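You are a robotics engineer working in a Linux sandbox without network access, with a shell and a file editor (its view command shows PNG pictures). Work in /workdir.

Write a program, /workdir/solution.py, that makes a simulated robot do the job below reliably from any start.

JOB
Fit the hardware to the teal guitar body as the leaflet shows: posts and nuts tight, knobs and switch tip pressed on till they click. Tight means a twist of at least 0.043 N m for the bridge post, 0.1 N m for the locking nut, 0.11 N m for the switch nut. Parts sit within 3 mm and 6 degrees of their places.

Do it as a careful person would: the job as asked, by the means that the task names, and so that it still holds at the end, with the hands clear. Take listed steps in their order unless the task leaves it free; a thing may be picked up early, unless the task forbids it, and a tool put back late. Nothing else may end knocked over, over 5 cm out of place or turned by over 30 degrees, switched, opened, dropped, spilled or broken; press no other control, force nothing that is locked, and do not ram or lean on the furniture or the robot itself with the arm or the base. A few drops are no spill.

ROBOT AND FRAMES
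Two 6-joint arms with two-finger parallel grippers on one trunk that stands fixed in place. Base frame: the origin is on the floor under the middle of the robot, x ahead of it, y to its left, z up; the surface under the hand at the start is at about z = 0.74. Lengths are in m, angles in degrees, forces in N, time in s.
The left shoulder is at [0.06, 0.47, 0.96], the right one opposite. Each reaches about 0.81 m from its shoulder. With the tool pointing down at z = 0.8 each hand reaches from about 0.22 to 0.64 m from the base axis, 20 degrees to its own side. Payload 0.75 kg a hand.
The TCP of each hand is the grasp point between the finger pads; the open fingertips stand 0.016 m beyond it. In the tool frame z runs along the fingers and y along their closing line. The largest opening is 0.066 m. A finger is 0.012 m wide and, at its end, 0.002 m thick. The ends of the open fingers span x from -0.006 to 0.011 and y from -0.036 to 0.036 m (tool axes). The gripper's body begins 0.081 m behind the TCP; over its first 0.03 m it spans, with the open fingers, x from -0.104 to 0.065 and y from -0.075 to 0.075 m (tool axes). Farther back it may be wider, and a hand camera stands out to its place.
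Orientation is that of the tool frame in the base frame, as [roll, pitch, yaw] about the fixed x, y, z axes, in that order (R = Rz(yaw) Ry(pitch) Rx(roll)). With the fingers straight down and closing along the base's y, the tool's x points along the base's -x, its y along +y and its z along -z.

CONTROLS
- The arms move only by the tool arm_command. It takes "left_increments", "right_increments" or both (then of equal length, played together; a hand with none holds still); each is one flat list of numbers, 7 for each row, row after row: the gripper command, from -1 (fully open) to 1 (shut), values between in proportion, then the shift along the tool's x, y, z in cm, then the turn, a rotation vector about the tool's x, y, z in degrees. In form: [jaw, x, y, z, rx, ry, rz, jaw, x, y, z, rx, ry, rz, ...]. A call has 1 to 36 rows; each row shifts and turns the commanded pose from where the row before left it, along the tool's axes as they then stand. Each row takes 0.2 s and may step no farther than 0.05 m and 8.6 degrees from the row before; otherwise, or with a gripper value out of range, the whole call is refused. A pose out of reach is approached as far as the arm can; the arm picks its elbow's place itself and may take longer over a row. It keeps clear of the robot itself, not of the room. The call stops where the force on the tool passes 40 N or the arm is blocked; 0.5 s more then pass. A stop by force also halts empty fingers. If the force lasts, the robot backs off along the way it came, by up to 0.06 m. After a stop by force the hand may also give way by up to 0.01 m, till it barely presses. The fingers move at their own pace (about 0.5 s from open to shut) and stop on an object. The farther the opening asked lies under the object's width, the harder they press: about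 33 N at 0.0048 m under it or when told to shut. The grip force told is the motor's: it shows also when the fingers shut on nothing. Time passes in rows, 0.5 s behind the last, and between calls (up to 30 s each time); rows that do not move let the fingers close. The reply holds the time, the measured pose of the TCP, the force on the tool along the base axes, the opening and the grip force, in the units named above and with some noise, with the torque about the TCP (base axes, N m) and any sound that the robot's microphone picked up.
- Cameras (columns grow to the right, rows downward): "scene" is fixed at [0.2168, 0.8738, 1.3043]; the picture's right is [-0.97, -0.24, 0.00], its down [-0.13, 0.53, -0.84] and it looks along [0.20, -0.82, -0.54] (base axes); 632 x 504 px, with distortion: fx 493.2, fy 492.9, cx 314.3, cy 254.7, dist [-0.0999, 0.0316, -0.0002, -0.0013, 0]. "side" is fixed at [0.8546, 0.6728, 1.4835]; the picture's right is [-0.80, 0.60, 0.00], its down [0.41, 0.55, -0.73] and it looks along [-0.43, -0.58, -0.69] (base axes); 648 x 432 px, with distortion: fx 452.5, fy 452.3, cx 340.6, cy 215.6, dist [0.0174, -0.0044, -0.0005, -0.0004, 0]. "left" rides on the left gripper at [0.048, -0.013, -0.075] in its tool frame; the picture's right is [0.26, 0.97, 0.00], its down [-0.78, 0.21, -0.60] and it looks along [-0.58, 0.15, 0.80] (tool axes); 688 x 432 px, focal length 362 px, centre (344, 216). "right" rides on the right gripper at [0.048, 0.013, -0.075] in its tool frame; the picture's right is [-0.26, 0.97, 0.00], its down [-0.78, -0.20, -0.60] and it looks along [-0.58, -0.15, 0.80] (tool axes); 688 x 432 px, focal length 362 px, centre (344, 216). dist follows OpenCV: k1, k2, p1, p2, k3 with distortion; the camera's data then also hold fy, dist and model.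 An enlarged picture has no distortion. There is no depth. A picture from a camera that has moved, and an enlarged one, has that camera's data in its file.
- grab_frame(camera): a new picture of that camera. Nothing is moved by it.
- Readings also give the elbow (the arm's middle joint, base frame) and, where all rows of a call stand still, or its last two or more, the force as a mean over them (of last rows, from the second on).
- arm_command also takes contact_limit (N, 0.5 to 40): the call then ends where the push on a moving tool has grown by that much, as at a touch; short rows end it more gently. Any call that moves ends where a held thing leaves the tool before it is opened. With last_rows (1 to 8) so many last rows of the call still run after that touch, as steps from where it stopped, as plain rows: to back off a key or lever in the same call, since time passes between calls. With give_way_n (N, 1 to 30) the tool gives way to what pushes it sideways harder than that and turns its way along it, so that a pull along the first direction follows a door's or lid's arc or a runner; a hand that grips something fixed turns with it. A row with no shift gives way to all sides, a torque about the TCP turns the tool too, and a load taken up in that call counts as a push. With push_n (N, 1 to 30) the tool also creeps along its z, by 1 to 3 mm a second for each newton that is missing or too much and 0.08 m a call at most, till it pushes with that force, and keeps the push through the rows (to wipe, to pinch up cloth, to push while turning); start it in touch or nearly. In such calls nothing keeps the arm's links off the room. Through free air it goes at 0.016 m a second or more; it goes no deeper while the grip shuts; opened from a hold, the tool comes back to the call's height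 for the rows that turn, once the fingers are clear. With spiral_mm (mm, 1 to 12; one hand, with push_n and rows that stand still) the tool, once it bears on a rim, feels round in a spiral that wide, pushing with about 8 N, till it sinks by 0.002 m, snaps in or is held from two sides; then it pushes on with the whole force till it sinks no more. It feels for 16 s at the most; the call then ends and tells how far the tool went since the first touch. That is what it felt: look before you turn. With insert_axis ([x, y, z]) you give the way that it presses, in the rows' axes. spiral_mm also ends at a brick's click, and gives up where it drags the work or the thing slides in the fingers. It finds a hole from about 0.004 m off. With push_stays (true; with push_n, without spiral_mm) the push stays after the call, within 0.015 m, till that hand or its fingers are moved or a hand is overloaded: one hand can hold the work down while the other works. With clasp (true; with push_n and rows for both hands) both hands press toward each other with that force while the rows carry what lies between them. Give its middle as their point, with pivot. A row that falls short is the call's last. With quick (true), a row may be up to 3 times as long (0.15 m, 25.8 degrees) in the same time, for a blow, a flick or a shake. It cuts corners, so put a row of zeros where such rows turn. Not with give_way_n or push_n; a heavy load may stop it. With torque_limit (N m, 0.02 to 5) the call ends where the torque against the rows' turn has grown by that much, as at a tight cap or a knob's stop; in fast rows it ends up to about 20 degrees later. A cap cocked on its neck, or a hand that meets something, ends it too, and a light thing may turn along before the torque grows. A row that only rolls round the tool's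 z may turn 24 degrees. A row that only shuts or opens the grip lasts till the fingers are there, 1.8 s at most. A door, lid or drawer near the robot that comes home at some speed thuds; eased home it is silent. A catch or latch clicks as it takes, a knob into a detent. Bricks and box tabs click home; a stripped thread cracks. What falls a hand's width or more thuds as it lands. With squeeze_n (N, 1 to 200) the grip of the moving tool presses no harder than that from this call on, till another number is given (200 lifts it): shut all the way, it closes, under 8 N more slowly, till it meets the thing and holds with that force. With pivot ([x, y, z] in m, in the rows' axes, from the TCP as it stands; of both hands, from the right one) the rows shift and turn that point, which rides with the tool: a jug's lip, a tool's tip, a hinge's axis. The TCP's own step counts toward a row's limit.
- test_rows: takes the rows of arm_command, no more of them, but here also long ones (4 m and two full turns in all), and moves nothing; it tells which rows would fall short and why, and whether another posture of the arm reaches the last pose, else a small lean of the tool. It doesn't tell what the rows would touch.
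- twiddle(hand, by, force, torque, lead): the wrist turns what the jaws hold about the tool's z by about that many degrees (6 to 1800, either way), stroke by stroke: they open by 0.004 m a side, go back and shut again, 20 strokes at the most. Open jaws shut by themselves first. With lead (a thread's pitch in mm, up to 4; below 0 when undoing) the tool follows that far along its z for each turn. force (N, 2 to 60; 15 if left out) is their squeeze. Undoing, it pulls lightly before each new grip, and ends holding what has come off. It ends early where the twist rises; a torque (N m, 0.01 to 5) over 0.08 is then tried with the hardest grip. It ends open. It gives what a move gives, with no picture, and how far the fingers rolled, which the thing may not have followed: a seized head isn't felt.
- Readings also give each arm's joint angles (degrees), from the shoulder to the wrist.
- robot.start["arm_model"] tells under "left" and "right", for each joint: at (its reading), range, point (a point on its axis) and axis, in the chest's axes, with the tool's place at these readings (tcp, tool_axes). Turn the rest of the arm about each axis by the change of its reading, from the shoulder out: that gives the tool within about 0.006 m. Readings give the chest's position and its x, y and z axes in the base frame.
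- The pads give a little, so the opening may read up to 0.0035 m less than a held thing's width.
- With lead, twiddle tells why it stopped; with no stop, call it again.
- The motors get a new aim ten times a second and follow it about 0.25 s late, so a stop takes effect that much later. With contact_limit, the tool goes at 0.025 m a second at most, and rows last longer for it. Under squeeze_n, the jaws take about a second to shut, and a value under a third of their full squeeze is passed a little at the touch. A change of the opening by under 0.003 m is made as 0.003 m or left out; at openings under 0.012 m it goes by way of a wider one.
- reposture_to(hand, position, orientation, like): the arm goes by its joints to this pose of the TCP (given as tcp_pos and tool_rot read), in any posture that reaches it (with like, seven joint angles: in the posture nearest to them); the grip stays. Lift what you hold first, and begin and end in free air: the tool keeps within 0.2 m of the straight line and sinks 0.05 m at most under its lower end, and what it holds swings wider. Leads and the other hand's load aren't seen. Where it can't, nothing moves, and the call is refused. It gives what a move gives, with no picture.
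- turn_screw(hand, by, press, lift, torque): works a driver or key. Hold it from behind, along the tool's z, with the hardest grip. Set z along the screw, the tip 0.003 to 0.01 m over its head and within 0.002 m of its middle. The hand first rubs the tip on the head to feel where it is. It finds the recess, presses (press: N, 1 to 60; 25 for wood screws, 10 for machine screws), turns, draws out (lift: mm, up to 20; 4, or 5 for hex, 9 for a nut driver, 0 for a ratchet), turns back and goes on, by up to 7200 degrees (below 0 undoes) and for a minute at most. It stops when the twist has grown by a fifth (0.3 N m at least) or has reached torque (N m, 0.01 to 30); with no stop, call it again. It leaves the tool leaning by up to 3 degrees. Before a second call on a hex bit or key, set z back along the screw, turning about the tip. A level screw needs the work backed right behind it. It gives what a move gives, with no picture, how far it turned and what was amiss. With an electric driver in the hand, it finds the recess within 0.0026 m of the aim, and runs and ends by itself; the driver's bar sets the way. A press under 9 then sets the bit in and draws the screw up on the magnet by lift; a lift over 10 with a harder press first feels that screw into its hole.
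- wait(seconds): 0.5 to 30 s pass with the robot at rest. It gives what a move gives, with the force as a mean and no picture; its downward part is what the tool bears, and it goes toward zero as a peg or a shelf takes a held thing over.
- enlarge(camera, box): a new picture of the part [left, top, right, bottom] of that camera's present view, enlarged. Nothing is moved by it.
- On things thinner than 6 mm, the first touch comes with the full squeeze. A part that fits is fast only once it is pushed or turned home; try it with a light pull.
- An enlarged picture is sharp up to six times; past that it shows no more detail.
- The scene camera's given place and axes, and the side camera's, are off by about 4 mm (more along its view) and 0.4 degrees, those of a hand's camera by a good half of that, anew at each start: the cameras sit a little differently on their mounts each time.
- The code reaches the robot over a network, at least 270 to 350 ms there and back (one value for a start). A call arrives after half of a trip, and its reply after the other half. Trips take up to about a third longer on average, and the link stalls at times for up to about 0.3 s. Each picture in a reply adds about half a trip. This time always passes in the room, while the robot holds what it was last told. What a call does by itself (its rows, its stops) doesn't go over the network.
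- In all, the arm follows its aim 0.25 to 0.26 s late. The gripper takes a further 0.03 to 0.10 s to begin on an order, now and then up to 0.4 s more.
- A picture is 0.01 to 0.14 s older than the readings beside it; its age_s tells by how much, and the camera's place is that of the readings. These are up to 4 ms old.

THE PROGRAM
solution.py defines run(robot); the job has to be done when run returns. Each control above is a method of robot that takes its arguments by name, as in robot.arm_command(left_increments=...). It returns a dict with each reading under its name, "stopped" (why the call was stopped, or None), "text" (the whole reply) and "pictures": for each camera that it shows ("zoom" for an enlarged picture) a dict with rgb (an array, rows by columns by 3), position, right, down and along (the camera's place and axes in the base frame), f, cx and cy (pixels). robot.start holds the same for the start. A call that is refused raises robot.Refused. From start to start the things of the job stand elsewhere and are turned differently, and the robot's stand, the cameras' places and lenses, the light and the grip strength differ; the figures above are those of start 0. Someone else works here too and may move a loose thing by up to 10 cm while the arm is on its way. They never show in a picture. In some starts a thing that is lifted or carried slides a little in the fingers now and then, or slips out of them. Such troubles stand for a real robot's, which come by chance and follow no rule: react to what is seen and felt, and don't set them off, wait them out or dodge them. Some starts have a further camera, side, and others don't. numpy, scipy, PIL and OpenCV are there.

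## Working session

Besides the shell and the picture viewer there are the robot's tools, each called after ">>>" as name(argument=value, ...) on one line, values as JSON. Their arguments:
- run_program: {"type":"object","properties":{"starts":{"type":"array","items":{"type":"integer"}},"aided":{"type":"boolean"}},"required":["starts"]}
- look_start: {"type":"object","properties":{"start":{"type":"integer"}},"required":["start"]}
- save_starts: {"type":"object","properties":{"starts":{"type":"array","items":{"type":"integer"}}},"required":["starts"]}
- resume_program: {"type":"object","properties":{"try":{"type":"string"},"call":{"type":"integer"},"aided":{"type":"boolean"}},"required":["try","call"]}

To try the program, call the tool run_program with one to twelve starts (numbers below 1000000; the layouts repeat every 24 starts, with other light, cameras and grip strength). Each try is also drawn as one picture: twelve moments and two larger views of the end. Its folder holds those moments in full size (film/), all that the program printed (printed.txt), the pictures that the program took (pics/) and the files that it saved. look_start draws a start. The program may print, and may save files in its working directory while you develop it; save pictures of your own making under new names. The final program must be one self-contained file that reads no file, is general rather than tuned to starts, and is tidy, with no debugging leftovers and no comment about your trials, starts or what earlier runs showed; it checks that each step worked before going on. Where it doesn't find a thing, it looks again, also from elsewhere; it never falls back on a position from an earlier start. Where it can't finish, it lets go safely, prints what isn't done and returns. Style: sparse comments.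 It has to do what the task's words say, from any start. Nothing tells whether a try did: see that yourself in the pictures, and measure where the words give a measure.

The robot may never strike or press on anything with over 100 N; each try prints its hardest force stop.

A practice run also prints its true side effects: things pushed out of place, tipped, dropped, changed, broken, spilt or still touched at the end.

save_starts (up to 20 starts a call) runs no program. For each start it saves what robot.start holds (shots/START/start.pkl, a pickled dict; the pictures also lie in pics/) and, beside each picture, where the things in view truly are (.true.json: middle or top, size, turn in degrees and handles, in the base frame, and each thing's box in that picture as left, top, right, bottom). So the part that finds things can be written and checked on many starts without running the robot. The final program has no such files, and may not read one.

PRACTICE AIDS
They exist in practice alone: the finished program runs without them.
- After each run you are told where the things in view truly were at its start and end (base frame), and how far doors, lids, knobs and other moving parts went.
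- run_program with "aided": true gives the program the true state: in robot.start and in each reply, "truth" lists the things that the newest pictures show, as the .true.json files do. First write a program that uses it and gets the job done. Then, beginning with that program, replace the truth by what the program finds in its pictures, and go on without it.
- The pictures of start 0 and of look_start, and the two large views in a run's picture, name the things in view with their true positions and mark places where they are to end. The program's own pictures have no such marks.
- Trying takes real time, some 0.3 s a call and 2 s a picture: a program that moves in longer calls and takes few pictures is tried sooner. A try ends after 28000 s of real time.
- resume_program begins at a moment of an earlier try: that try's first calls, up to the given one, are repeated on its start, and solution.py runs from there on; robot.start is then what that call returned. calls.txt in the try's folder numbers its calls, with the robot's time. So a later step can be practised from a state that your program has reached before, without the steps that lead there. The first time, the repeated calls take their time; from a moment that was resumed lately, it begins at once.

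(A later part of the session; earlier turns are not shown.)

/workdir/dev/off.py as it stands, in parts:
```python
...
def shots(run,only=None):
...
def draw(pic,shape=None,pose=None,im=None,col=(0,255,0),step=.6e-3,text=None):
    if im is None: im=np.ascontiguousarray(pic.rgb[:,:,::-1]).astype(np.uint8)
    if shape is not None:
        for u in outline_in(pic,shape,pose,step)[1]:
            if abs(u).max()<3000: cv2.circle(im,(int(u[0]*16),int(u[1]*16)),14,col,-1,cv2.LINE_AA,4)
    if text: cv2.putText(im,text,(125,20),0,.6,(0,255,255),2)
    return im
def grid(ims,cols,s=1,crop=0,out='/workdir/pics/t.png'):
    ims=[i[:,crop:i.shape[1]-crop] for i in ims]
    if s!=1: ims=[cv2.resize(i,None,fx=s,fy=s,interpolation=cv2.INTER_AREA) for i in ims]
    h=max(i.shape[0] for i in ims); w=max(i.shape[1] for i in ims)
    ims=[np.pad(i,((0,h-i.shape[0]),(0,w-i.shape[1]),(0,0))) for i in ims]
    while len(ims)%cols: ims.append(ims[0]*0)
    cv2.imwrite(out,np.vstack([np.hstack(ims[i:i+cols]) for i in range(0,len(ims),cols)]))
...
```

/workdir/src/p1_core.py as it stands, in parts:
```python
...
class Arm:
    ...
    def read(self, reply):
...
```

>>> run_program(starts=[4,18])

```text
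start 4: the program ran to its end; ended at 10 s after 5 calls; force stops 0; side effects: none; picture: runs/014_start4/film.png
truly, at the start (base frame, m): covered pickup middle [0.298, -0.294, 0.753], turned -83.0 degrees; pickup ring middle [0.328, -0.524, 0.744], turned -75.0 degrees; brass spacer middle [0.253, 0.182, 0.744], turned 52.0 degrees; covered pickup middle [0.417, -0.303, 0.753], turned -85.0 degrees; pickup ring middle [0.322, -0.392, 0.744], turned 153.0 degrees; brass spacer middle [0.264, 0.365, 0.744], turned -129.0 degrees; bridge middle [0.517, -0.491, 0.746], turned 122.0 degrees; tailpiece middle [0.421, -0.532, 0.747], turned -164.0 degrees; switch washer middle [0.435, 0.264, 0.759], turned -90.0 degrees; finger guard middle [0.55, -0.348, 0.755], turned -99.0 degrees; bridge post middle [0.356, 0.214, 0.748], turned 178.0 degrees; locking nut middle [0.499, 0.22, 0.746], turned 21.0 degrees; bridge post middle [0.566, 0.214, 0.748], turned 179.0 degrees; locking nut middle [0.512, 0.379, 0.756], turned 26.0 degrees; control knob middle [0.689, 0.341, 0.747], turned -45.0 degrees; control knob middle [0.339, 0.299, 0.757], turned 77.0 degrees
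truly, at the end (base frame, m): covered pickup middle [0.298, -0.294, 0.753], turned -83.0 degrees; pickup ring middle [0.328, -0.524, 0.744], turned -75.0 degrees; brass spacer middle [0.253, 0.182, 0.744], turned 52.0 degrees; covered pickup middle [0.417, -0.303, 0.753], turned -85.0 degrees; pickup ring middle [0.322, -0.392, 0.744], turned 153.0 degrees; brass spacer middle [0.264, 0.365, 0.744], turned -129.0 degrees; bridge middle [0.517, -0.491, 0.746], turned 122.0 degrees; tailpiece middle [0.421, -0.532, 0.747], turned -164.0 degrees; switch washer middle [0.435, 0.264, 0.759], turned -90.0 degrees; finger guard middle [0.55, -0.348, 0.755], turned -99.0 degrees; bridge post middle [0.356, 0.214, 0.748], turned 178.0 degrees; locking nut middle [0.499, 0.22, 0.746], turned 21.0 degrees; bridge post middle [0.566, 0.214, 0.748], turned 179.0 degrees; locking nut middle [0.512, 0.379, 0.756], turned 26.0 degrees; control knob middle [0.689, 0.341, 0.747], turned -45.0 degrees; control knob middle [0.339, 0.299, 0.757], turned 77.0 degrees

start 18: the program ran to its end; ended at 172 s after 65 calls; force stops 0; side effects: none; picture: runs/014_start18/film.png
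truly, at the start (base frame, m): covered pickup middle [0.429, -0.407, 0.753], turned -52.0 degrees; pickup ring middle [0.62, -0.554, 0.744], turned 64.0 degrees; brass spacer middle [0.348, 0.25, 0.754], turned 2.0 degrees; covered pickup middle [0.433, -0.512, 0.753], turned -34.0 degrees; pickup ring middle [0.545, -0.371, 0.744], turned -163.0 degrees; brass spacer middle [0.507, 0.354, 0.754], turned -22.0 degrees; bridge middle [0.336, -0.485, 0.746], turned -96.0 degrees; tailpiece middle [0.33, -0.564, 0.747], turned -176.0 degrees; switch washer middle [0.485, 0.214, 0.759], turned -90.0 degrees; finger guard middle [0.71, -0.403, 0.755], turned -84.0 degrees; bridge post middle [0.527, 0.276, 0.758], turned 3.0 degrees; locking nut middle [0.577, 0.249, 0.756], turned 66.0 degrees; bridge post middle [0.464, 0.391, 0.747], turned -140.0 degrees; locking nut middle [0.66, 0.187, 0.746], turned -62.0 degrees; control knob middle [0.341, 0.215, 0.757], turned -157.0 degrees; control knob middle [0.428, 0.288, 0.757], turned -57.0 degrees
truly, at the end (base frame, m): covered pickup middle [0.429, -0.407, 0.753], turned -52.0 degrees; pickup ring middle [0.62, -0.554, 0.744], turned 64.0 degrees; brass spacer middle [0.348, 0.25, 0.754], turned 2.0 degrees; covered pickup middle [0.433, -0.512, 0.753], turned -34.0 degrees; pickup ring middle [0.545, -0.371, 0.744], turned -163.0 degrees; brass spacer middle [0.507, 0.354, 0.754], turned -22.0 degrees; bridge middle [0.336, -0.485, 0.746], turned -96.0 degrees; tailpiece middle [0.33, -0.564, 0.747], turned -176.0 degrees; switch washer middle [0.485, 0.214, 0.759], turned -90.0 degrees; finger guard middle [0.71, -0.403, 0.755], turned -84.0 degrees; bridge post middle [0.527, 0.276, 0.758], turned 3.0 degrees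; locking nut middle [0.577, 0.249, 0.756], turned 66.0 degrees; bridge post middle [0.464, 0.391, 0.747], turned -140.0 degrees; locking nut middle [0.66, 0.187, 0.746], turned -62.0 degrees; control knob middle [0.341, 0.215, 0.757], turned -157.0 degrees; control knob middle [0.428, 0.288, 0.757], turned -57.0 degrees
```

```bash
cd /workdir; cat runs/014_start4/out.txt runs/014_start18/out.txt | cut -c1-330; python - <<'E'
exec(open('/workdir/dev/off.py').read())
S=shots('/workdir/runs/014_start4')
grid([draw(p,text=p.name) for p in S[2:]],6,.55,70)
E
```

```text
[5 10s] Traceback (most recent call last):
  File "solution.py", line 744, in run
    main(robot)
    ~~~~^^^^^^^
  File "solution.py", line 841, in main
    held = pick(L, NUT, Pose((.512, .379, .75)), 'nut', -10, squeeze=15)
  File "solution.py", line 801, in pick
    travel(arm, view_q(arm, pose.p, 0.15, 90, 25)); first = keep(name + '1', arm.look(pose.p + UP * shape.height / 2, .022))
    ~~~~~~^^^^^^^^^^^^^^^^^^^^^^^^^^^^^^^^^^^^^^^^
  File "solution.py", line 762, in travel
    q = arm.solve(pose) if isinstance(pose, Pose) else pose; assert arm.room(q) > 0, deg(q)
                                                                    ~~~~~~~~^^^
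  File "solution.py", line 215, in room
    return deg(np.minimum(q - self.LOW, self.HIGH - q).min(-1))
                          ~~^~~~~~~~~~
TypeError: unsupported operand type(s) for -: 'NoneType' and 'float'
Traceback (most recent call last):
  File "<stdin>", line 3, in <module>
  File "<string>", line 28, in grid
ValueError: max() iterable argument is empty
```

View /workdir/pics/t.png

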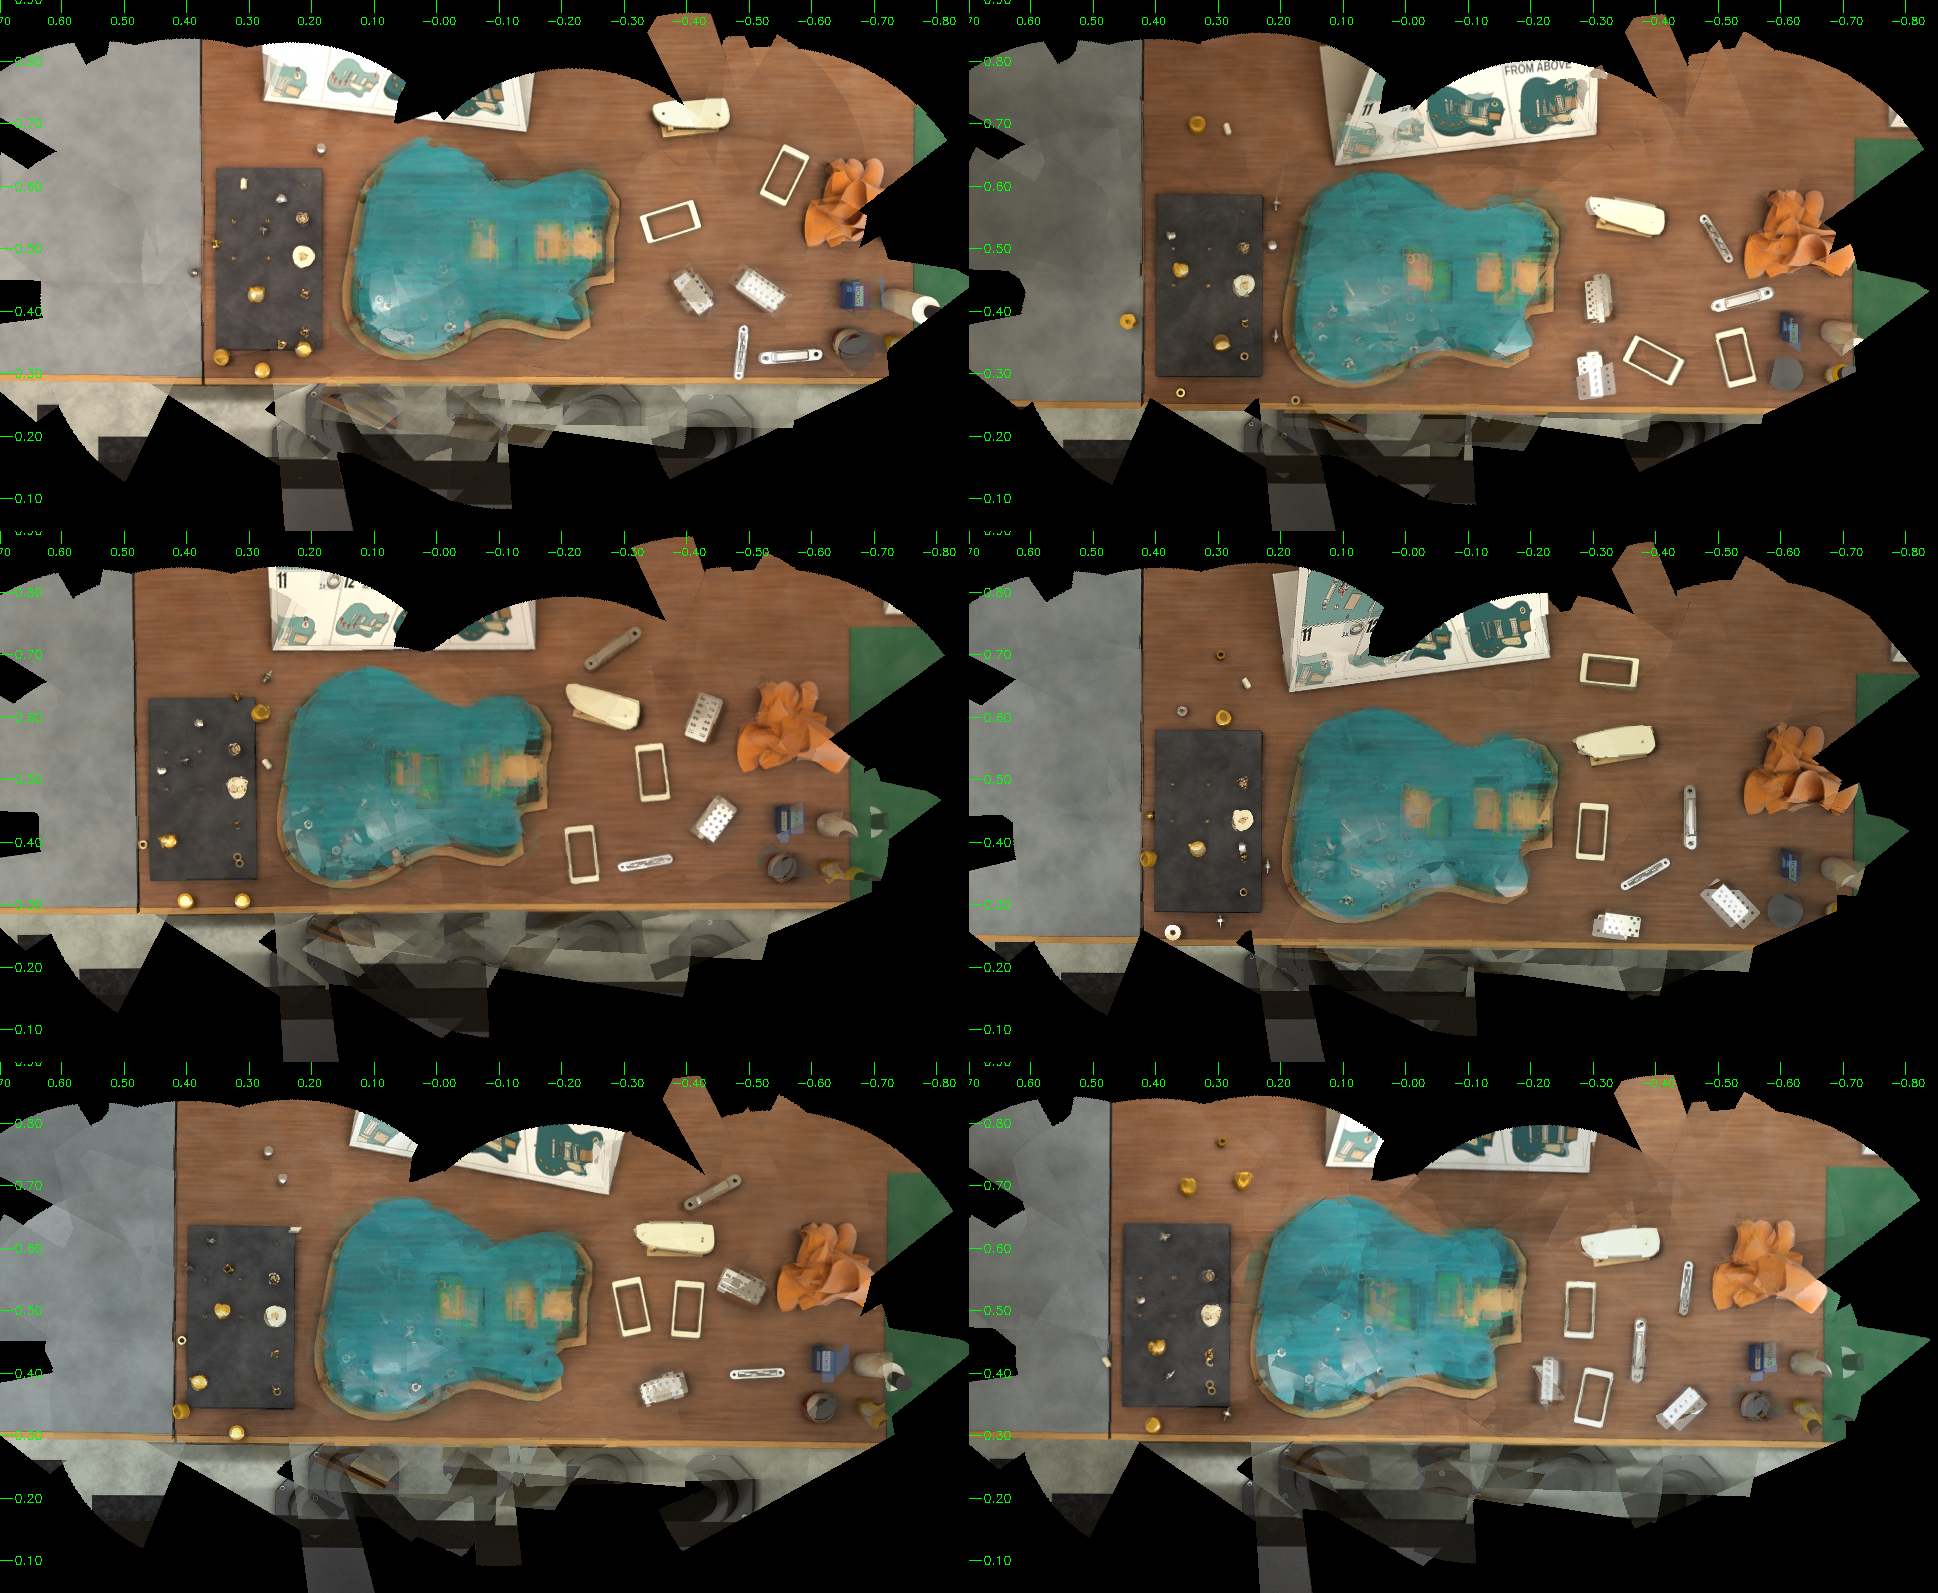

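```bash
cd /workdir; ls src dev runs; wc -l src/* dev/*
```

```text
dev:
ba.py
base0.py
build.sh
core.py
crude.py
devrun.py
e1.py
e2.py
e3.py
e4.py
fiterr.py
kin.py
mont.py
off.py
ortho.py
x1.py
x2.py

runs:
003_start18
004_start18
005_start20
006_start18
007_start18
007_start2
007_start4
008_start18
009_start18
010_start18
011_start18
012_start18
013_start0
013_start1
013_start13
013_start15
013_start17
013_start18
013_start21
013_start23
013_start4
013_start5
013_start8
013_start9
014_start18
014_start4

src:
p1_core.py
p2_vision.py
p3_models.py
p4_calibrate.py
  338 src/p1_core.py
  184 src/p2_vision.py
   31 src/p3_models.py
  158 src/p4_calibrate.py
   87 dev/ba.py
   47 dev/base0.py
    2 dev/build.sh
  209 dev/core.py
   78 dev/crude.py
   37 dev/devrun.py
   18 dev/e1.py
   43 dev/e2.py
   32 dev/e3.py
   20 dev/e4.py
   46 dev/fiterr.py
   56 dev/kin.py
   13 dev/mont.py
   70 dev/off.py
   27 dev/ortho.py
   28 dev/x1.py
    8 dev/x2.py
 1532 total
```

```bash
cd /workdir; cat src/p1_core.py
```

```text
"""Fits the hardware to the teal guitar body in the order of the leaflet."""
import itertools

import cv2
import numpy as np
from scipy.sparse import coo_matrix
from scipy.sparse.csgraph import connected_components
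from scipy.spatial.distance import cdist
from scipy.spatial.transform import Rotation

MM = 0.001
UP = np.array([0., 0., 1.])
JOINTS = [0, 1, 3, 4, 5, 6]
WIDE = 0.066
rad, deg, norm = np.radians, np.degrees, np.linalg.norm


class Trouble(Exception):
    """A step did not work and may be tried again."""


# ---------------------------------------------------------------- geometry

def unit(v):
    v = np.asarray(v, float)
    return v / np.maximum(norm(v, axis=-1, keepdims=True), 1e-12)


def turn(v):
    return Rotation.from_rotvec(v).as_matrix()


def rotvec(R):
    return Rotation.from_matrix(R).as_rotvec()


def about(k, angle):
    c, s = np.cos(angle), np.sin(angle)
    i, j = (k + 1) % 3, (k + 2) % 3
    R = np.zeros(np.shape(angle) + (3, 3))
    R[..., k, k], R[..., i, i], R[..., j, j], R[..., j, i], R[..., i, j] = 1, c, c, s, -s
    return R


def flip(R):
    return np.swapaxes(R, -1, -2)


def apply(R, v):
    return (R @ np.asarray(v, float)[..., None])[..., 0]


def square(M):
    U, _, V = np.linalg.svd(M)
    return U @ V


def heading(a):
    return np.array([np.cos(rad(a)), np.sin(rad(a)), 0.])


def bearing(v):
    return deg(np.arctan2(v[..., 1], v[..., 0]))


def wrap(a):
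    return (a + 180) % 360 - 180


def angle_between(a, b):
    return deg(np.arccos(np.clip(np.sum(unit(a) * unit(b), -1), -1, 1)))


def hand_axes(yaw=0., lean=0., roll=0.):
    """Fingers down and swung forward by lean, the camera looking toward the bearing yaw."""
    return about(2, rad(yaw)) @ about(0, rad(roll)) @ about(1, rad(180 - np.asarray(lean, float)))


class Pose:
    def __init__(self, p=(0, 0, 0), R=np.eye(3)):
        self.p, self.R = np.array(p, float), np.array(R, float)

    def __matmul__(self, other):
        if isinstance(other, Pose):
            return Pose(self.p + apply(self.R, other.p), self.R @ other.R)
        return self.p + apply(self.R, other)

    def __add__(self, shift):
        return Pose(self.p + shift, self.R)

    def __getitem__(self, i):
        shape = np.broadcast_shapes(self.p.shape[:-1], self.R.shape[:-2])
        return Pose(np.broadcast_to(self.p, shape + (3,))[i], np.broadcast_to(self.R, shape + (3, 3))[i])

    @property
    def inv(self):
        return Pose(-apply(flip(self.R), self.p), flip(self.R))

    @property
    def axis(self):
        return self.R[..., 2]

    def turned(self, R, point):
        return Pose(point + apply(R, self.p - point), R @ self.R)


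# ---------------------------------------------------------------- pictures

class Picture:
    def __init__(self, rgb, f, centre, pose):
        self.rgb, self.f, self.c, self.pose = rgb, f, np.array(centre, float), pose
        self.fingers, self.levels = [], {}

    def project(self, X):
        c = (np.asarray(X) - self.pose.p) @ self.pose.R
        return c[..., :2] / np.maximum(c[..., 2:], 1e-4) * self.f + self.c

    def ray(self, uv):
        uv = (np.asarray(uv, float) - self.c) / self.f
        return np.concatenate([uv, np.ones_like(uv[..., :1])], -1) @ self.pose.R.T

    def on_level(self, uv, z):
        d = self.ray(uv)
        return self.pose.p + d * (z - self.pose.p[2]) / np.minimum(d[..., 2:], -1e-3)

    def grain(self, X):
        """Size of a pixel at X."""
        return max((X - self.pose.p) @ self.pose.axis, 0.02) / self.f

    def free(self):
        """Mask of what the fingers leave in view."""
        if 'free' not in self.levels:
            mask = np.zeros(self.rgb.shape[:2], np.uint8)
            mask[2:-2, 2:-2] = 1
            for corners in self.fingers:
                uv = np.clip(corners[:, :2] / np.maximum(corners[:, 2:], 5 * MM) * self.f + self.c, -3e4, 3e4)
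                cv2.fillConvexPoly(mask, cv2.convexHull(uv.astype(np.int32)), 0)
            self.levels['free'] = mask
        return self.levels['free']

    def sees(self, X):
        uv = np.round(self.project(X)).astype(int)
        h, w = self.rgb.shape[:2]
        return self.free()[np.clip(uv[..., 1], 0, h - 1), np.clip(uv[..., 0], 0, w - 1)] > 0

    def shrunk(self, factor):
        """A smaller copy that carries its colour gradients."""
        key = max(0, int(round(2 * np.log2(factor))))
        if key not in self.levels:
            s = 2 ** (-key / 2)
            blurred = cv2.GaussianBlur(self.rgb.astype(np.float32), (0, 0), 0.8 / s)
            size = (int(self.rgb.shape[1] * s), int(self.rgb.shape[0] * s))
            small = Picture(cv2.warpAffine(blurred, np.array([[s, 0, 0], [0, s, 0]]), size), self.f * s, self.c * s, self.pose)
            small.fingers = self.fingers
            gx, gy = (cv2.Sobel(small.rgb, cv2.CV_32F, *d, scale=1 / 8) for d in ((1, 0), (0, 1)))
            small.tensor = np.dstack([(gx * gx).mean(2), (gx * gy).mean(2), (gy * gy).mean(2)])
            self.levels[key] = small
        return self.levels[key]


# ---------------------------------------------------------------- arms

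class Arm:
    LOW = rad([-120, -60, 22, -140, 14, -167])
    HIGH = rad([120, 66, 150, 140, 122, 167])
    FRICTION = rad([0.33, 0.72, 0.42, 0.17, 0.24, 0.35])

    def __init__(self, bot, side):
        self.bot, self.side, self.sign = bot, side, 1 if side == 'right' else -1
        start = bot.robot.start
        model = start['arm_model'][side]
        points, q = np.array(model['point']), rad(model['at'])[JOINTS]
        self.shoulder = points[1] + start['chest position']
        upper = points[3] - points[1]
        self.links = norm(upper), norm(points[5] - points[3]), norm(model['tcp'] - points[5])
        self.crank = np.arctan2(upper @ heading(deg(self.sign * q[0])), upper[2]) - q[1]
        tool = Pose(np.add(model['tcp'], start['chest position']), square(np.array(model['tool_axes']).T))
        self.lens = tool.inv @ camera_pose(start['pictures'][side])
        self.offset, self.mount = np.zeros(6), np.zeros(6)
        self.jaw, self.held = -1., None
        self.read(start)
        self.adrift()

    def skeleton(self, q):
        swing = about(2, self.sign * q[..., 0])
        elbow = self.shoulder + self.links[0] * (swing @ about(1, q[..., 1] + self.crank))[..., 2]
        R = swing @ about(1, q[..., 1] + q[..., 2])
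        wrist = elbow + self.links[1] * R[..., 2]
        R = R @ about(2, self.sign * q[..., 3]) @ about(1, q[..., 4]) @ about(2, self.sign * q[..., 5])
        return elbow, wrist, Pose(wrist + self.links[2] * R[..., 2], R)

    def forward(self, q):
        return self.skeleton(np.asarray(q))[2]

    def inverse(self, pose):
        a, b, c = self.links
        w = pose.p - c * pose.axis - self.shoulder
        swing, d = np.arctan2(w[..., 1], w[..., 0]), norm(w, axis=-1)
        bend = np.arccos(np.clip((d * d - a * a - b * b) / (2 * a * b), -1, 1))
        lift = np.arccos(w[..., 2] / d) - np.arctan2(b * np.sin(bend), a + b * np.cos(bend))
        M = flip(about(2, swing) @ about(1, lift + bend)) @ pose.R
        return np.stack([self.sign * swing, lift - self.crank, bend + self.crank,
                         self.sign * np.arctan2(M[..., 1, 2], M[..., 0, 2]), np.arccos(np.clip(M[..., 2, 2], -1, 1)),
                         self.sign * np.arctan2(M[..., 2, 1], -M[..., 2, 0])], -1)

    def tool(self, q=None):
        """Where the tool truly is at these readings."""
        return self.forward((self.q if q is None else q) + self.offset)

    def solve(self, pose):
        return self.inverse(pose) - self.offset

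    def room(self, q):
        """Degrees to the nearest joint limit."""
        return deg(np.minimum(q - self.LOW, self.HIGH - q).min(-1))

    def eye(self):
        return Pose(self.lens.p + self.mount[:3], turn(self.mount[3:]) @ self.lens.R)

    def jacobian(self, q):
        here, there = self.forward(q), self.forward(q + 1e-5 * np.eye(6))
        return np.c_[there.p - here.p, rotvec(there.R @ here.R.T)].T / 1e-5

    def read(self, reply):
        s = self.side
        q = rad(reply[s + '_joint angles'])[JOINTS]
        pose = self.forward(q)
        seen = Rotation.from_euler('xyz', reply[s + '_tool_rot'], degrees=True).as_matrix()
        weight = np.array([8, 8, 8, 1, 1, 1.])
        miss = np.r_[reply[s + '_tcp_pos'] - pose.p, rotvec(seen @ pose.R.T)]
        A = np.vstack([self.jacobian(q) * weight[:, None], np.eye(6)])
        self.q = q + np.linalg.lstsq(A, np.r_[miss * weight, np.zeros(6)], rcond=None)[0]
        self.opening, self.squeeze = reply[s + '_opening'], reply[s + '_grip_force']
        self.force = np.array(reply.get(s + '_mean force', reply[s + '_contact_force']))
        self.torque = np.array(reply[s + '_torque'])

    def rows(self, path):
        """Tool increments along a list of joint aims; a number in the list sets the jaw's opening."""
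        rows = []
        for q in path:
            if np.ndim(q) == 0:
                self.jaw = float(np.clip(1 - 2 * q / WIDE, -1, 1))
                continue
            n = 1
            while True:
                poses = self.forward(np.linspace(self.aim, q, n + 1))
                steps = poses[:-1].inv @ poses[1:]
                if norm(steps.p, axis=1).max() < 0.049 and deg(norm(rotvec(steps.R), axis=1)).max() < 8.5:
                    break
                n += 1
            rows += np.c_[np.full(n, self.jaw), steps.p * 100, deg(rotvec(steps.R))].tolist()
            self.aim = np.array(q)
        return rows

    def play(self, path, **options):
        rows = self.rows(path)
        for i in range(0, len(rows), 36):
            reply = self.bot.call('arm_command', **{self.side + '_increments': np.ravel(rows[i:i + 36]).tolist()}, **options)
            if reply['stopped'] or self.side + ' hand out of reach' in reply['text']:
                self.jaw = rows[i:i + 36][-1][0]
                self.adrift()
                break
        return reply

    def adrift(self):
        """The robot has set its own aim, which holds the arm where it is."""
        self.aim, self.goal, self.way = self.q.copy(), self.q.copy(), np.zeros(6)
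        self.bias, self.synced = self.sag(self.q), False

    def sync(self):
        if not self.synced:
            aim = self.q - self.sag(self.q)
            pose = self.forward(aim)
            self.bot.call('reposture_to', hand=self.side, position=pose.p.tolist(), like=np.insert(deg(aim), 2, 0).tolist(),
                          orientation=Rotation.from_matrix(pose.R).as_euler('xyz', degrees=True).tolist())
            self.aim, self.goal, self.way = aim, self.q.copy(), np.zeros(6)
            self.bias, self.synced = np.zeros(6), True

    def sag(self, q):
        return rad([0, 3.2 * norm((self.skeleton(q)[1] - self.shoulder)[:2]), 0.3, 0, 0, 0])

    def move(self, goals, free=True, rest=1, **options):
        """Goes through joint goals, aiming ahead by each joint's sag and friction; free moves teach what is left."""
        path = []
        for goal in goals:
            if np.ndim(goal):
                moving = abs(goal - self.goal) > rad(0.05)
                self.way = np.where(moving, np.sign(goal - self.goal), self.way)
                self.goal = np.where(moving, goal, self.goal)
                aim = goal = self.goal - self.sag(self.goal) + self.FRICTION * self.way + self.bias
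            path.append(goal)
        reply = self.play(path + [aim] * rest, **options)
        if free:
            self.bias, self.goal = self.bias + self.goal - self.q, self.q.copy()
        return reply

    def grip(self, opening, **options):
        return self.play([opening, self.aim], **options)

    def look(self, at=None, half=0.):
        """A picture from the hand camera, enlarged to half a height of half round the point at."""
        if at is None:
            data = self.bot.call('grab_frame', camera=self.side)['pictures'][self.side]
        else:
            c = (self.tool() @ self.eye()).inv @ at
            c[2] = max(c[2], 0.03)
            h = np.clip(half * 362 / c[2], 36, 215)
            w = h * 688 / 432
            u, v = np.clip(344 + 362 * c[0] / c[2], w, 688 - w), np.clip(216 + 362 * c[1] / c[2], h, 432 - h)
            box = [float(x) for x in (u - w, v - h, u + w, v + h)]
            data = self.bot.call('enlarge', camera=self.side, box=box)['pictures']['zoom']
        self.q = self.inverse(camera_pose(data) @ self.lens.inv)
        picture = Picture(data['rgb'], data['f'], (data['cx'] - 0.5, data['cy'] - 0.5), None)
        picture.arm, picture.q, picture.opening = self, self.q.copy(), self.opening
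        return self.place_picture(picture)

    def place_picture(self, picture):
        picture.tool = self.tool(picture.q)
        picture.pose, picture.levels = picture.tool @ self.eye(), {}
        picture.fingers = [self.eye().inv @ corners for corners in finger_hulls(picture.opening)]
        return picture


def camera_pose(data):
    return Pose(data['position'], square(np.array([data['right'], data['down'], data['along']]).T))


class Bot:
    def __init__(self, robot):
        self.robot = robot
        self.left, self.right = self.arms = Arm(self, 'left'), Arm(self, 'right')

    def call(self, name, **arguments):
        reply = getattr(self.robot, name)(**arguments)
        if 'clock' in reply:
            for arm in self.arms:
                arm.read(reply)
        return reply
```

```bash
cd /workdir; cat src/p2_vision.py src/p3_models.py
```

```text
# ---------------------------------------------------------------- edge models

class Turned:
    """A solid of revolution, from its outline of (radius, height) in mm, walked with the inside on the left."""

    def __init__(self, outline, faint=()):
        self.outline = np.array(outline, float) * MM
        self.faint = faint
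        self.radius, self.height = self.outline.max(0)
        self.solid = np.zeros((600, 250), np.uint8)
        cv2.fillPoly(self.solid, [np.round(self.outline * 1e4 + [10, 100]).astype(np.int32)], 1)
        self.solid[:, :11] = self.solid[:, 11:12]
        self.solid = cv2.erode(self.solid, np.ones((3, 3), np.uint8))

    def edges(self, eye, step):
        """Points and tangents of the creases and silhouettes that show from eye."""
        points, tangents = [], []
        for i, ((r, z), (r1, z1)) in enumerate(zip(self.outline, np.roll(self.outline, -1, 0))):
            if r > 0 and i not in self.faint:
                a = np.linspace(0, 2 * np.pi, max(8, int(2 * np.pi * r / step)), endpoint=False)
                points.append(np.c_[r * np.cos(a), r * np.sin(a), np.full(len(a), z)])
                tangents.append(np.c_[-np.sin(a), np.cos(a), 0 * a])
            if z1 - z > 0.9 * MM and r > 0:
                c = (r + (r1 - r) / (z1 - z) * (eye[2] - z)) / max(norm(eye[:2]), 1e-6)
                n = max(1, int(np.hypot(r1 - r, z1 - z) / step))
                for side in (-1, 1) if abs(c) < 1 else ():
                    out = heading(bearing(eye) + side * deg(np.arccos(c)))
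                    foot, along = out * r + UP * z, out * (r1 - r) + UP * (z1 - z)
                    points.append(foot + along * (np.arange(n)[:, None] + 0.5) / n)
                    tangents.append(np.tile(unit(along), (n, 1)))
        points, tangents = np.vstack(points), np.vstack(tangents)
        seen = ~self.hides(points, eye)
        return points[seen], tangents[seen]

    def hides(self, points, eye):
        march = np.r_[0.2, 0.4, 0.7, np.arange(1, 36, 0.7)] * MM
        X = points[:, None] + unit(eye - points)[:, None] * march[:, None]
        r = np.clip(np.hypot(X[..., 0], X[..., 1]) * 1e4 + 10.5, 0, 249).astype(int)
        return self.solid[np.clip(X[..., 2] * 1e4 + 100.5, 0, 599).astype(int), r].any(1)


class Drawn:
    """Closed curves that show from above, each an array of points in mm."""

    def __init__(self, *curves):
        self.curves = [np.array(c, float) * MM for c in curves]
        self.cache = {}

    def edges(self, eye, step):
        if step not in self.cache:
            points, tangents = [], []
            for curve in self.curves:
                closed = np.vstack([curve, curve[:1]])
                run = np.r_[0, np.cumsum(norm(np.diff(closed, axis=0), axis=1))]
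                n = max(6, int(run[-1] / step))
                s = (np.arange(n) + 0.5) * run[-1] / n
                i = np.searchsorted(run, s) - 1
                along = unit(closed[i + 1] - closed[i])
                points.append(closed[i] + along * (s - run[i])[:, None])
                tangents.append(along)
            self.cache[step] = np.vstack(points), np.vstack(tangents)
        return self.cache[step]


class Group:
    def __init__(self, *members):
        self.members = [(shape, np.array(at, float) * MM) for shape, at in members]

    def edges(self, eye, step):
        found = [(shape.edges(eye - at, step), at) for shape, at in self.members]
        return np.vstack([e[0] + at for e, at in found]), np.vstack([e[1] for e, at in found])


def circle(x, y, z, r):
    a = np.linspace(0, 2 * np.pi, 32, endpoint=False)
    return np.c_[x + r * np.cos(a), y + r * np.sin(a), 0 * a + z]


def oblong(x, y, z, length, width, corner):
    a = rad(np.arange(4)[:, None] * 90 + np.linspace(0, 90, 9)).ravel()
    sx, sy = np.repeat([1, -1, -1, 1], 9), np.repeat([1, 1, -1, -1], 9)
    points = np.c_[x + sx * (length / 2 - corner) + corner * np.cos(a), y + sy * (width / 2 - corner) + corner * np.sin(a), 0 * a + z]
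    return points[norm(points - np.roll(points, 1, 0), axis=1) > 1e-6]


# ---------------------------------------------------------------- fitting

def edge_strength(tensor, nx, ny):
    across = tensor[..., 0] * nx * nx + 2 * tensor[..., 1] * nx * ny + tensor[..., 2] * ny * ny
    along = tensor[..., 0] + tensor[..., 2] - across
    return np.maximum(np.sqrt(np.maximum(across, 0)) - 1.5 * np.sqrt(np.maximum(along, 0)), 0)


def saturate(strength):
    return strength ** 2 / (strength ** 2 + 5.)


def outline_in(picture, shape, pose, step):
    """The model's edge points in the room and in the picture, with their normals there."""
    points, tangents = shape.edges(pose.inv @ picture.pose.p, step)
    X = pose @ points
    uv = picture.project(X)
    t = unit(picture.project(X + tangents @ pose.R.T * 1e-4) - uv)
    return X, uv, np.c_[t[:, 1], -t[:, 0]]


def probe(picture, shape, pose, slack, step):
    """Seeks the nearest picture edge across each model edge; gives its distance and how well it matches."""
    small = picture.shrunk(slack / 1.6 / picture.grain(pose.p))
    X, uv, n = outline_in(small, shape, pose, step)
    seen = small.sees(X)
    X, uv, n = X[seen], uv[seen], n[seen]
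    if len(X) < 6:
        return None
    grain = (X - small.pose.p) @ small.pose.axis / small.f
    spread = max(slack / np.median(grain), 0.7)
    offsets = np.linspace(-3, 3, 19) * spread
    taps = (uv[:, None] + n[:, None] * offsets[:, None]).astype(np.float32)
    s = edge_strength(cv2.remap(small.tensor, taps, None, cv2.INTER_LINEAR), n[:, :1], n[:, 1:])
    a, b, c = s[:, :-2], s[:, 1:-1], s[:, 2:]
    d = offsets[1:-1] + spread / 3 * np.clip(0.5 * (a - c) / np.minimum(a - 2 * b + c, -1e-6), -0.5, 0.5)
    match = saturate(b) * ((b >= a) & (b >= c)) * np.exp(-0.5 * (d / spread) ** 2)
    i = np.arange(len(X)), match.argmax(1)
    across = n @ small.pose.R[:, :2].T
    rays = X - small.pose.p
    slope = across - small.pose.axis * (np.sum(across * rays, 1) / (rays @ small.pose.axis))[:, None]
    return X, slope, d[i] * grain, match[i], seen.mean()


def freedom(*ways):
    """Rows of (shift, turn) that a fit may use, each scaled to one standard deviation."""
    return np.array([np.r_[way * size, 0, 0, 0] if kind == 'shift' else np.r_[0, 0, 0, way * rad(size)]
                     for kind, way, size in ((k, np.array(w, float), s) for k, w, s in ways)])


def level_freedom(shift=0.01, height=0., yaw=0.):
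    return freedom(('shift', (1, 0, 0), shift), ('shift', (0, 1, 0), shift), ('shift', UP, height), ('turn', UP, yaw))


def fit(pictures, shape, pose, ways, slacks=(0.8, 0.5, 0.3, 0.2, 0.15), step=0.6 * MM, pivot=None):
    """Refines a pose against the pictures; gives it with the share of its edges that match and that show."""
    start, x = pose, np.zeros(len(ways))
    pivot = start.p if pivot is None else pivot
    for slack in [*slacks, slacks[-1]]:
        found = [f for f in (probe(p, shape, pose, slack * MM, step) for p in pictures) if f]
        if not found:
            return start, 0., 0.
        X, slope, d, match = (np.concatenate([f[k] for f in found]) for k in range(4))
        A = np.c_[slope, np.cross(X - pivot - (x @ ways)[:3], slope)] @ ways.T
        dx = np.zeros(len(ways))
        for _ in range(3):
            w = match / (1 + ((d - A @ dx) / (0.6 * slack * MM)) ** 2) / (2 * slack * MM) ** 2
            dx = np.linalg.solve(A.T * w @ A + np.eye(len(ways)), A.T @ (w * d) - x)
        x += dx
        move = x @ ways
        pose = start.turned(turn(move[3:]), pivot) + move[:3]
    return pose, float(match.mean()), float(np.mean([f[4] for f in found]))


def responses(small):
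    if 'responses' not in small.levels:
        maps = [saturate(edge_strength(small.tensor, np.cos(a), np.sin(a))) for a in np.arange(12) * np.pi / 12]
        clutter = cv2.blur(np.mean(maps, 0).astype(np.float32), (7, 7))
        free = small.free() > 0
        small.levels['responses'] = [np.pad(np.where(free, m - clutter, 0.12).astype(np.float32), 400, constant_values=0.05) for m in maps]
    return small.levels['responses']


def slide(picture, shape, pose, reach, grain=0.45 * MM, step=1. * MM):
    """Slides the model's picture about by up to reach; gives the best score and the pose on the same level."""
    small = picture.shrunk(grain / picture.grain(pose.p))
    X, uv, n = outline_in(small, shape, pose, step)
    r = int(min(reach / small.grain(pose.p), 150)) + 1
    maps, total = responses(small), np.zeros((2 * r + 1, 2 * r + 1), np.float32)
    kinds = np.round(np.arctan2(n[:, 1], n[:, 0]) * 12 / np.pi).astype(int) % 12
    corners = np.clip(np.round(uv).astype(int) + 400 - r, 0, np.array(maps[0].shape[::-1]) - 2 * r - 1)
    for k, (u, v) in zip(kinds, corners):
        total += maps[k][v:v + 2 * r + 1, u:u + 2 * r + 1]
    _, best, _, at = cv2.minMaxLoc(total)
    middle = X.mean(0)
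    moved = small.on_level(small.project(middle) + at - r, middle[2])
    return best / len(X), pose + (moved - middle)


# ---------------------------------------------------------------- shapes

PAD = np.array([3.3, 0, 16.4]) * MM


def blade(depth):
    """Corners of a finger's section at a depth from its end, in mm, for the finger on the tool's +y side."""
    return [(x, y, 16.4 - depth) for x in (-1.8 - 0.355 * depth, 8.3 + 0.19 * depth) for y in (0.09 * depth, 1.5 + 0.47 * depth)]


def both_fingers(points, opening):
    return [np.array(points) * MM * (1, side, 1) + (0, side * opening / 2, 0) for side in (-1, 1)]


def finger_hulls(opening):
    knuckle = [(x, y, z) for x, z in ((16, -28), (25, -40), (29, -46), (29, -56), (-24, -50), (0, -62)) for y in (4.5, 28)]
    return both_fingers(blade(-0.4) + blade(66), opening - 0.5 * MM) + both_fingers(knuckle, opening)


POST = Turned([(0, 0), (1.6, 0), (2.5, 1.3), (2.5, 8), (8, 8), (8, 12), (2, 12), (2, 20.5), (1.1, 22), (0, 22)])
SPACER = Turned([(4.2, 0), (7, 0), (7, 7.6), (6.6, 8), (4.2, 8), (3.5, 7.3), (3.5, 0.7)])
NUT = Turned([(4.2, 0), (7.9, 0), (7.9, 8.3), (7, 10.3), (0, 11.5), (0, 8), (3.3, 8), (3.3, 0.8)])
KNOB = Turned([(4.2, 0), (12.4, 0), (12.4, 10), (11.5, 12.7), (7.6, 13.6), (0, 13.6), (0, 9), (3.3, 9), (3.3, 0.8)])
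WASHER = Turned([(6.5, 0), (17, 0), (17, 1.5), (16.7, 1.8), (6.9, 1.8), (6.5, 1.4)])
SWITCH_NUT = Turned([(7, 0), (9.4, 0), (9.4, 5.7), (9.1, 6), (7, 6), (6.3, 5.3), (6.3, 0.7)])
SOCKET = Turned([(3.5, 0), (6, 0), (6, 9.8), (5.8, 10), (4.2, 10), (3.5, 9.3)])
STUD = Turned([(0, 0), (2.9, 0), (2.9, 23.3), (2, 24.5), (0, 24.5)])
POT = Turned([(0, 2), (3, 2), (3, 12), (2, 13.5), (0, 13.5)])
TIP = Turned([(2.4, 0), (4.2, 0), (4.2, 9), (4.6, 12), (4.4, 14.5), (3, 16), (0, 16), (0, 8), (1.8, 8), (1.8, .6)])
```

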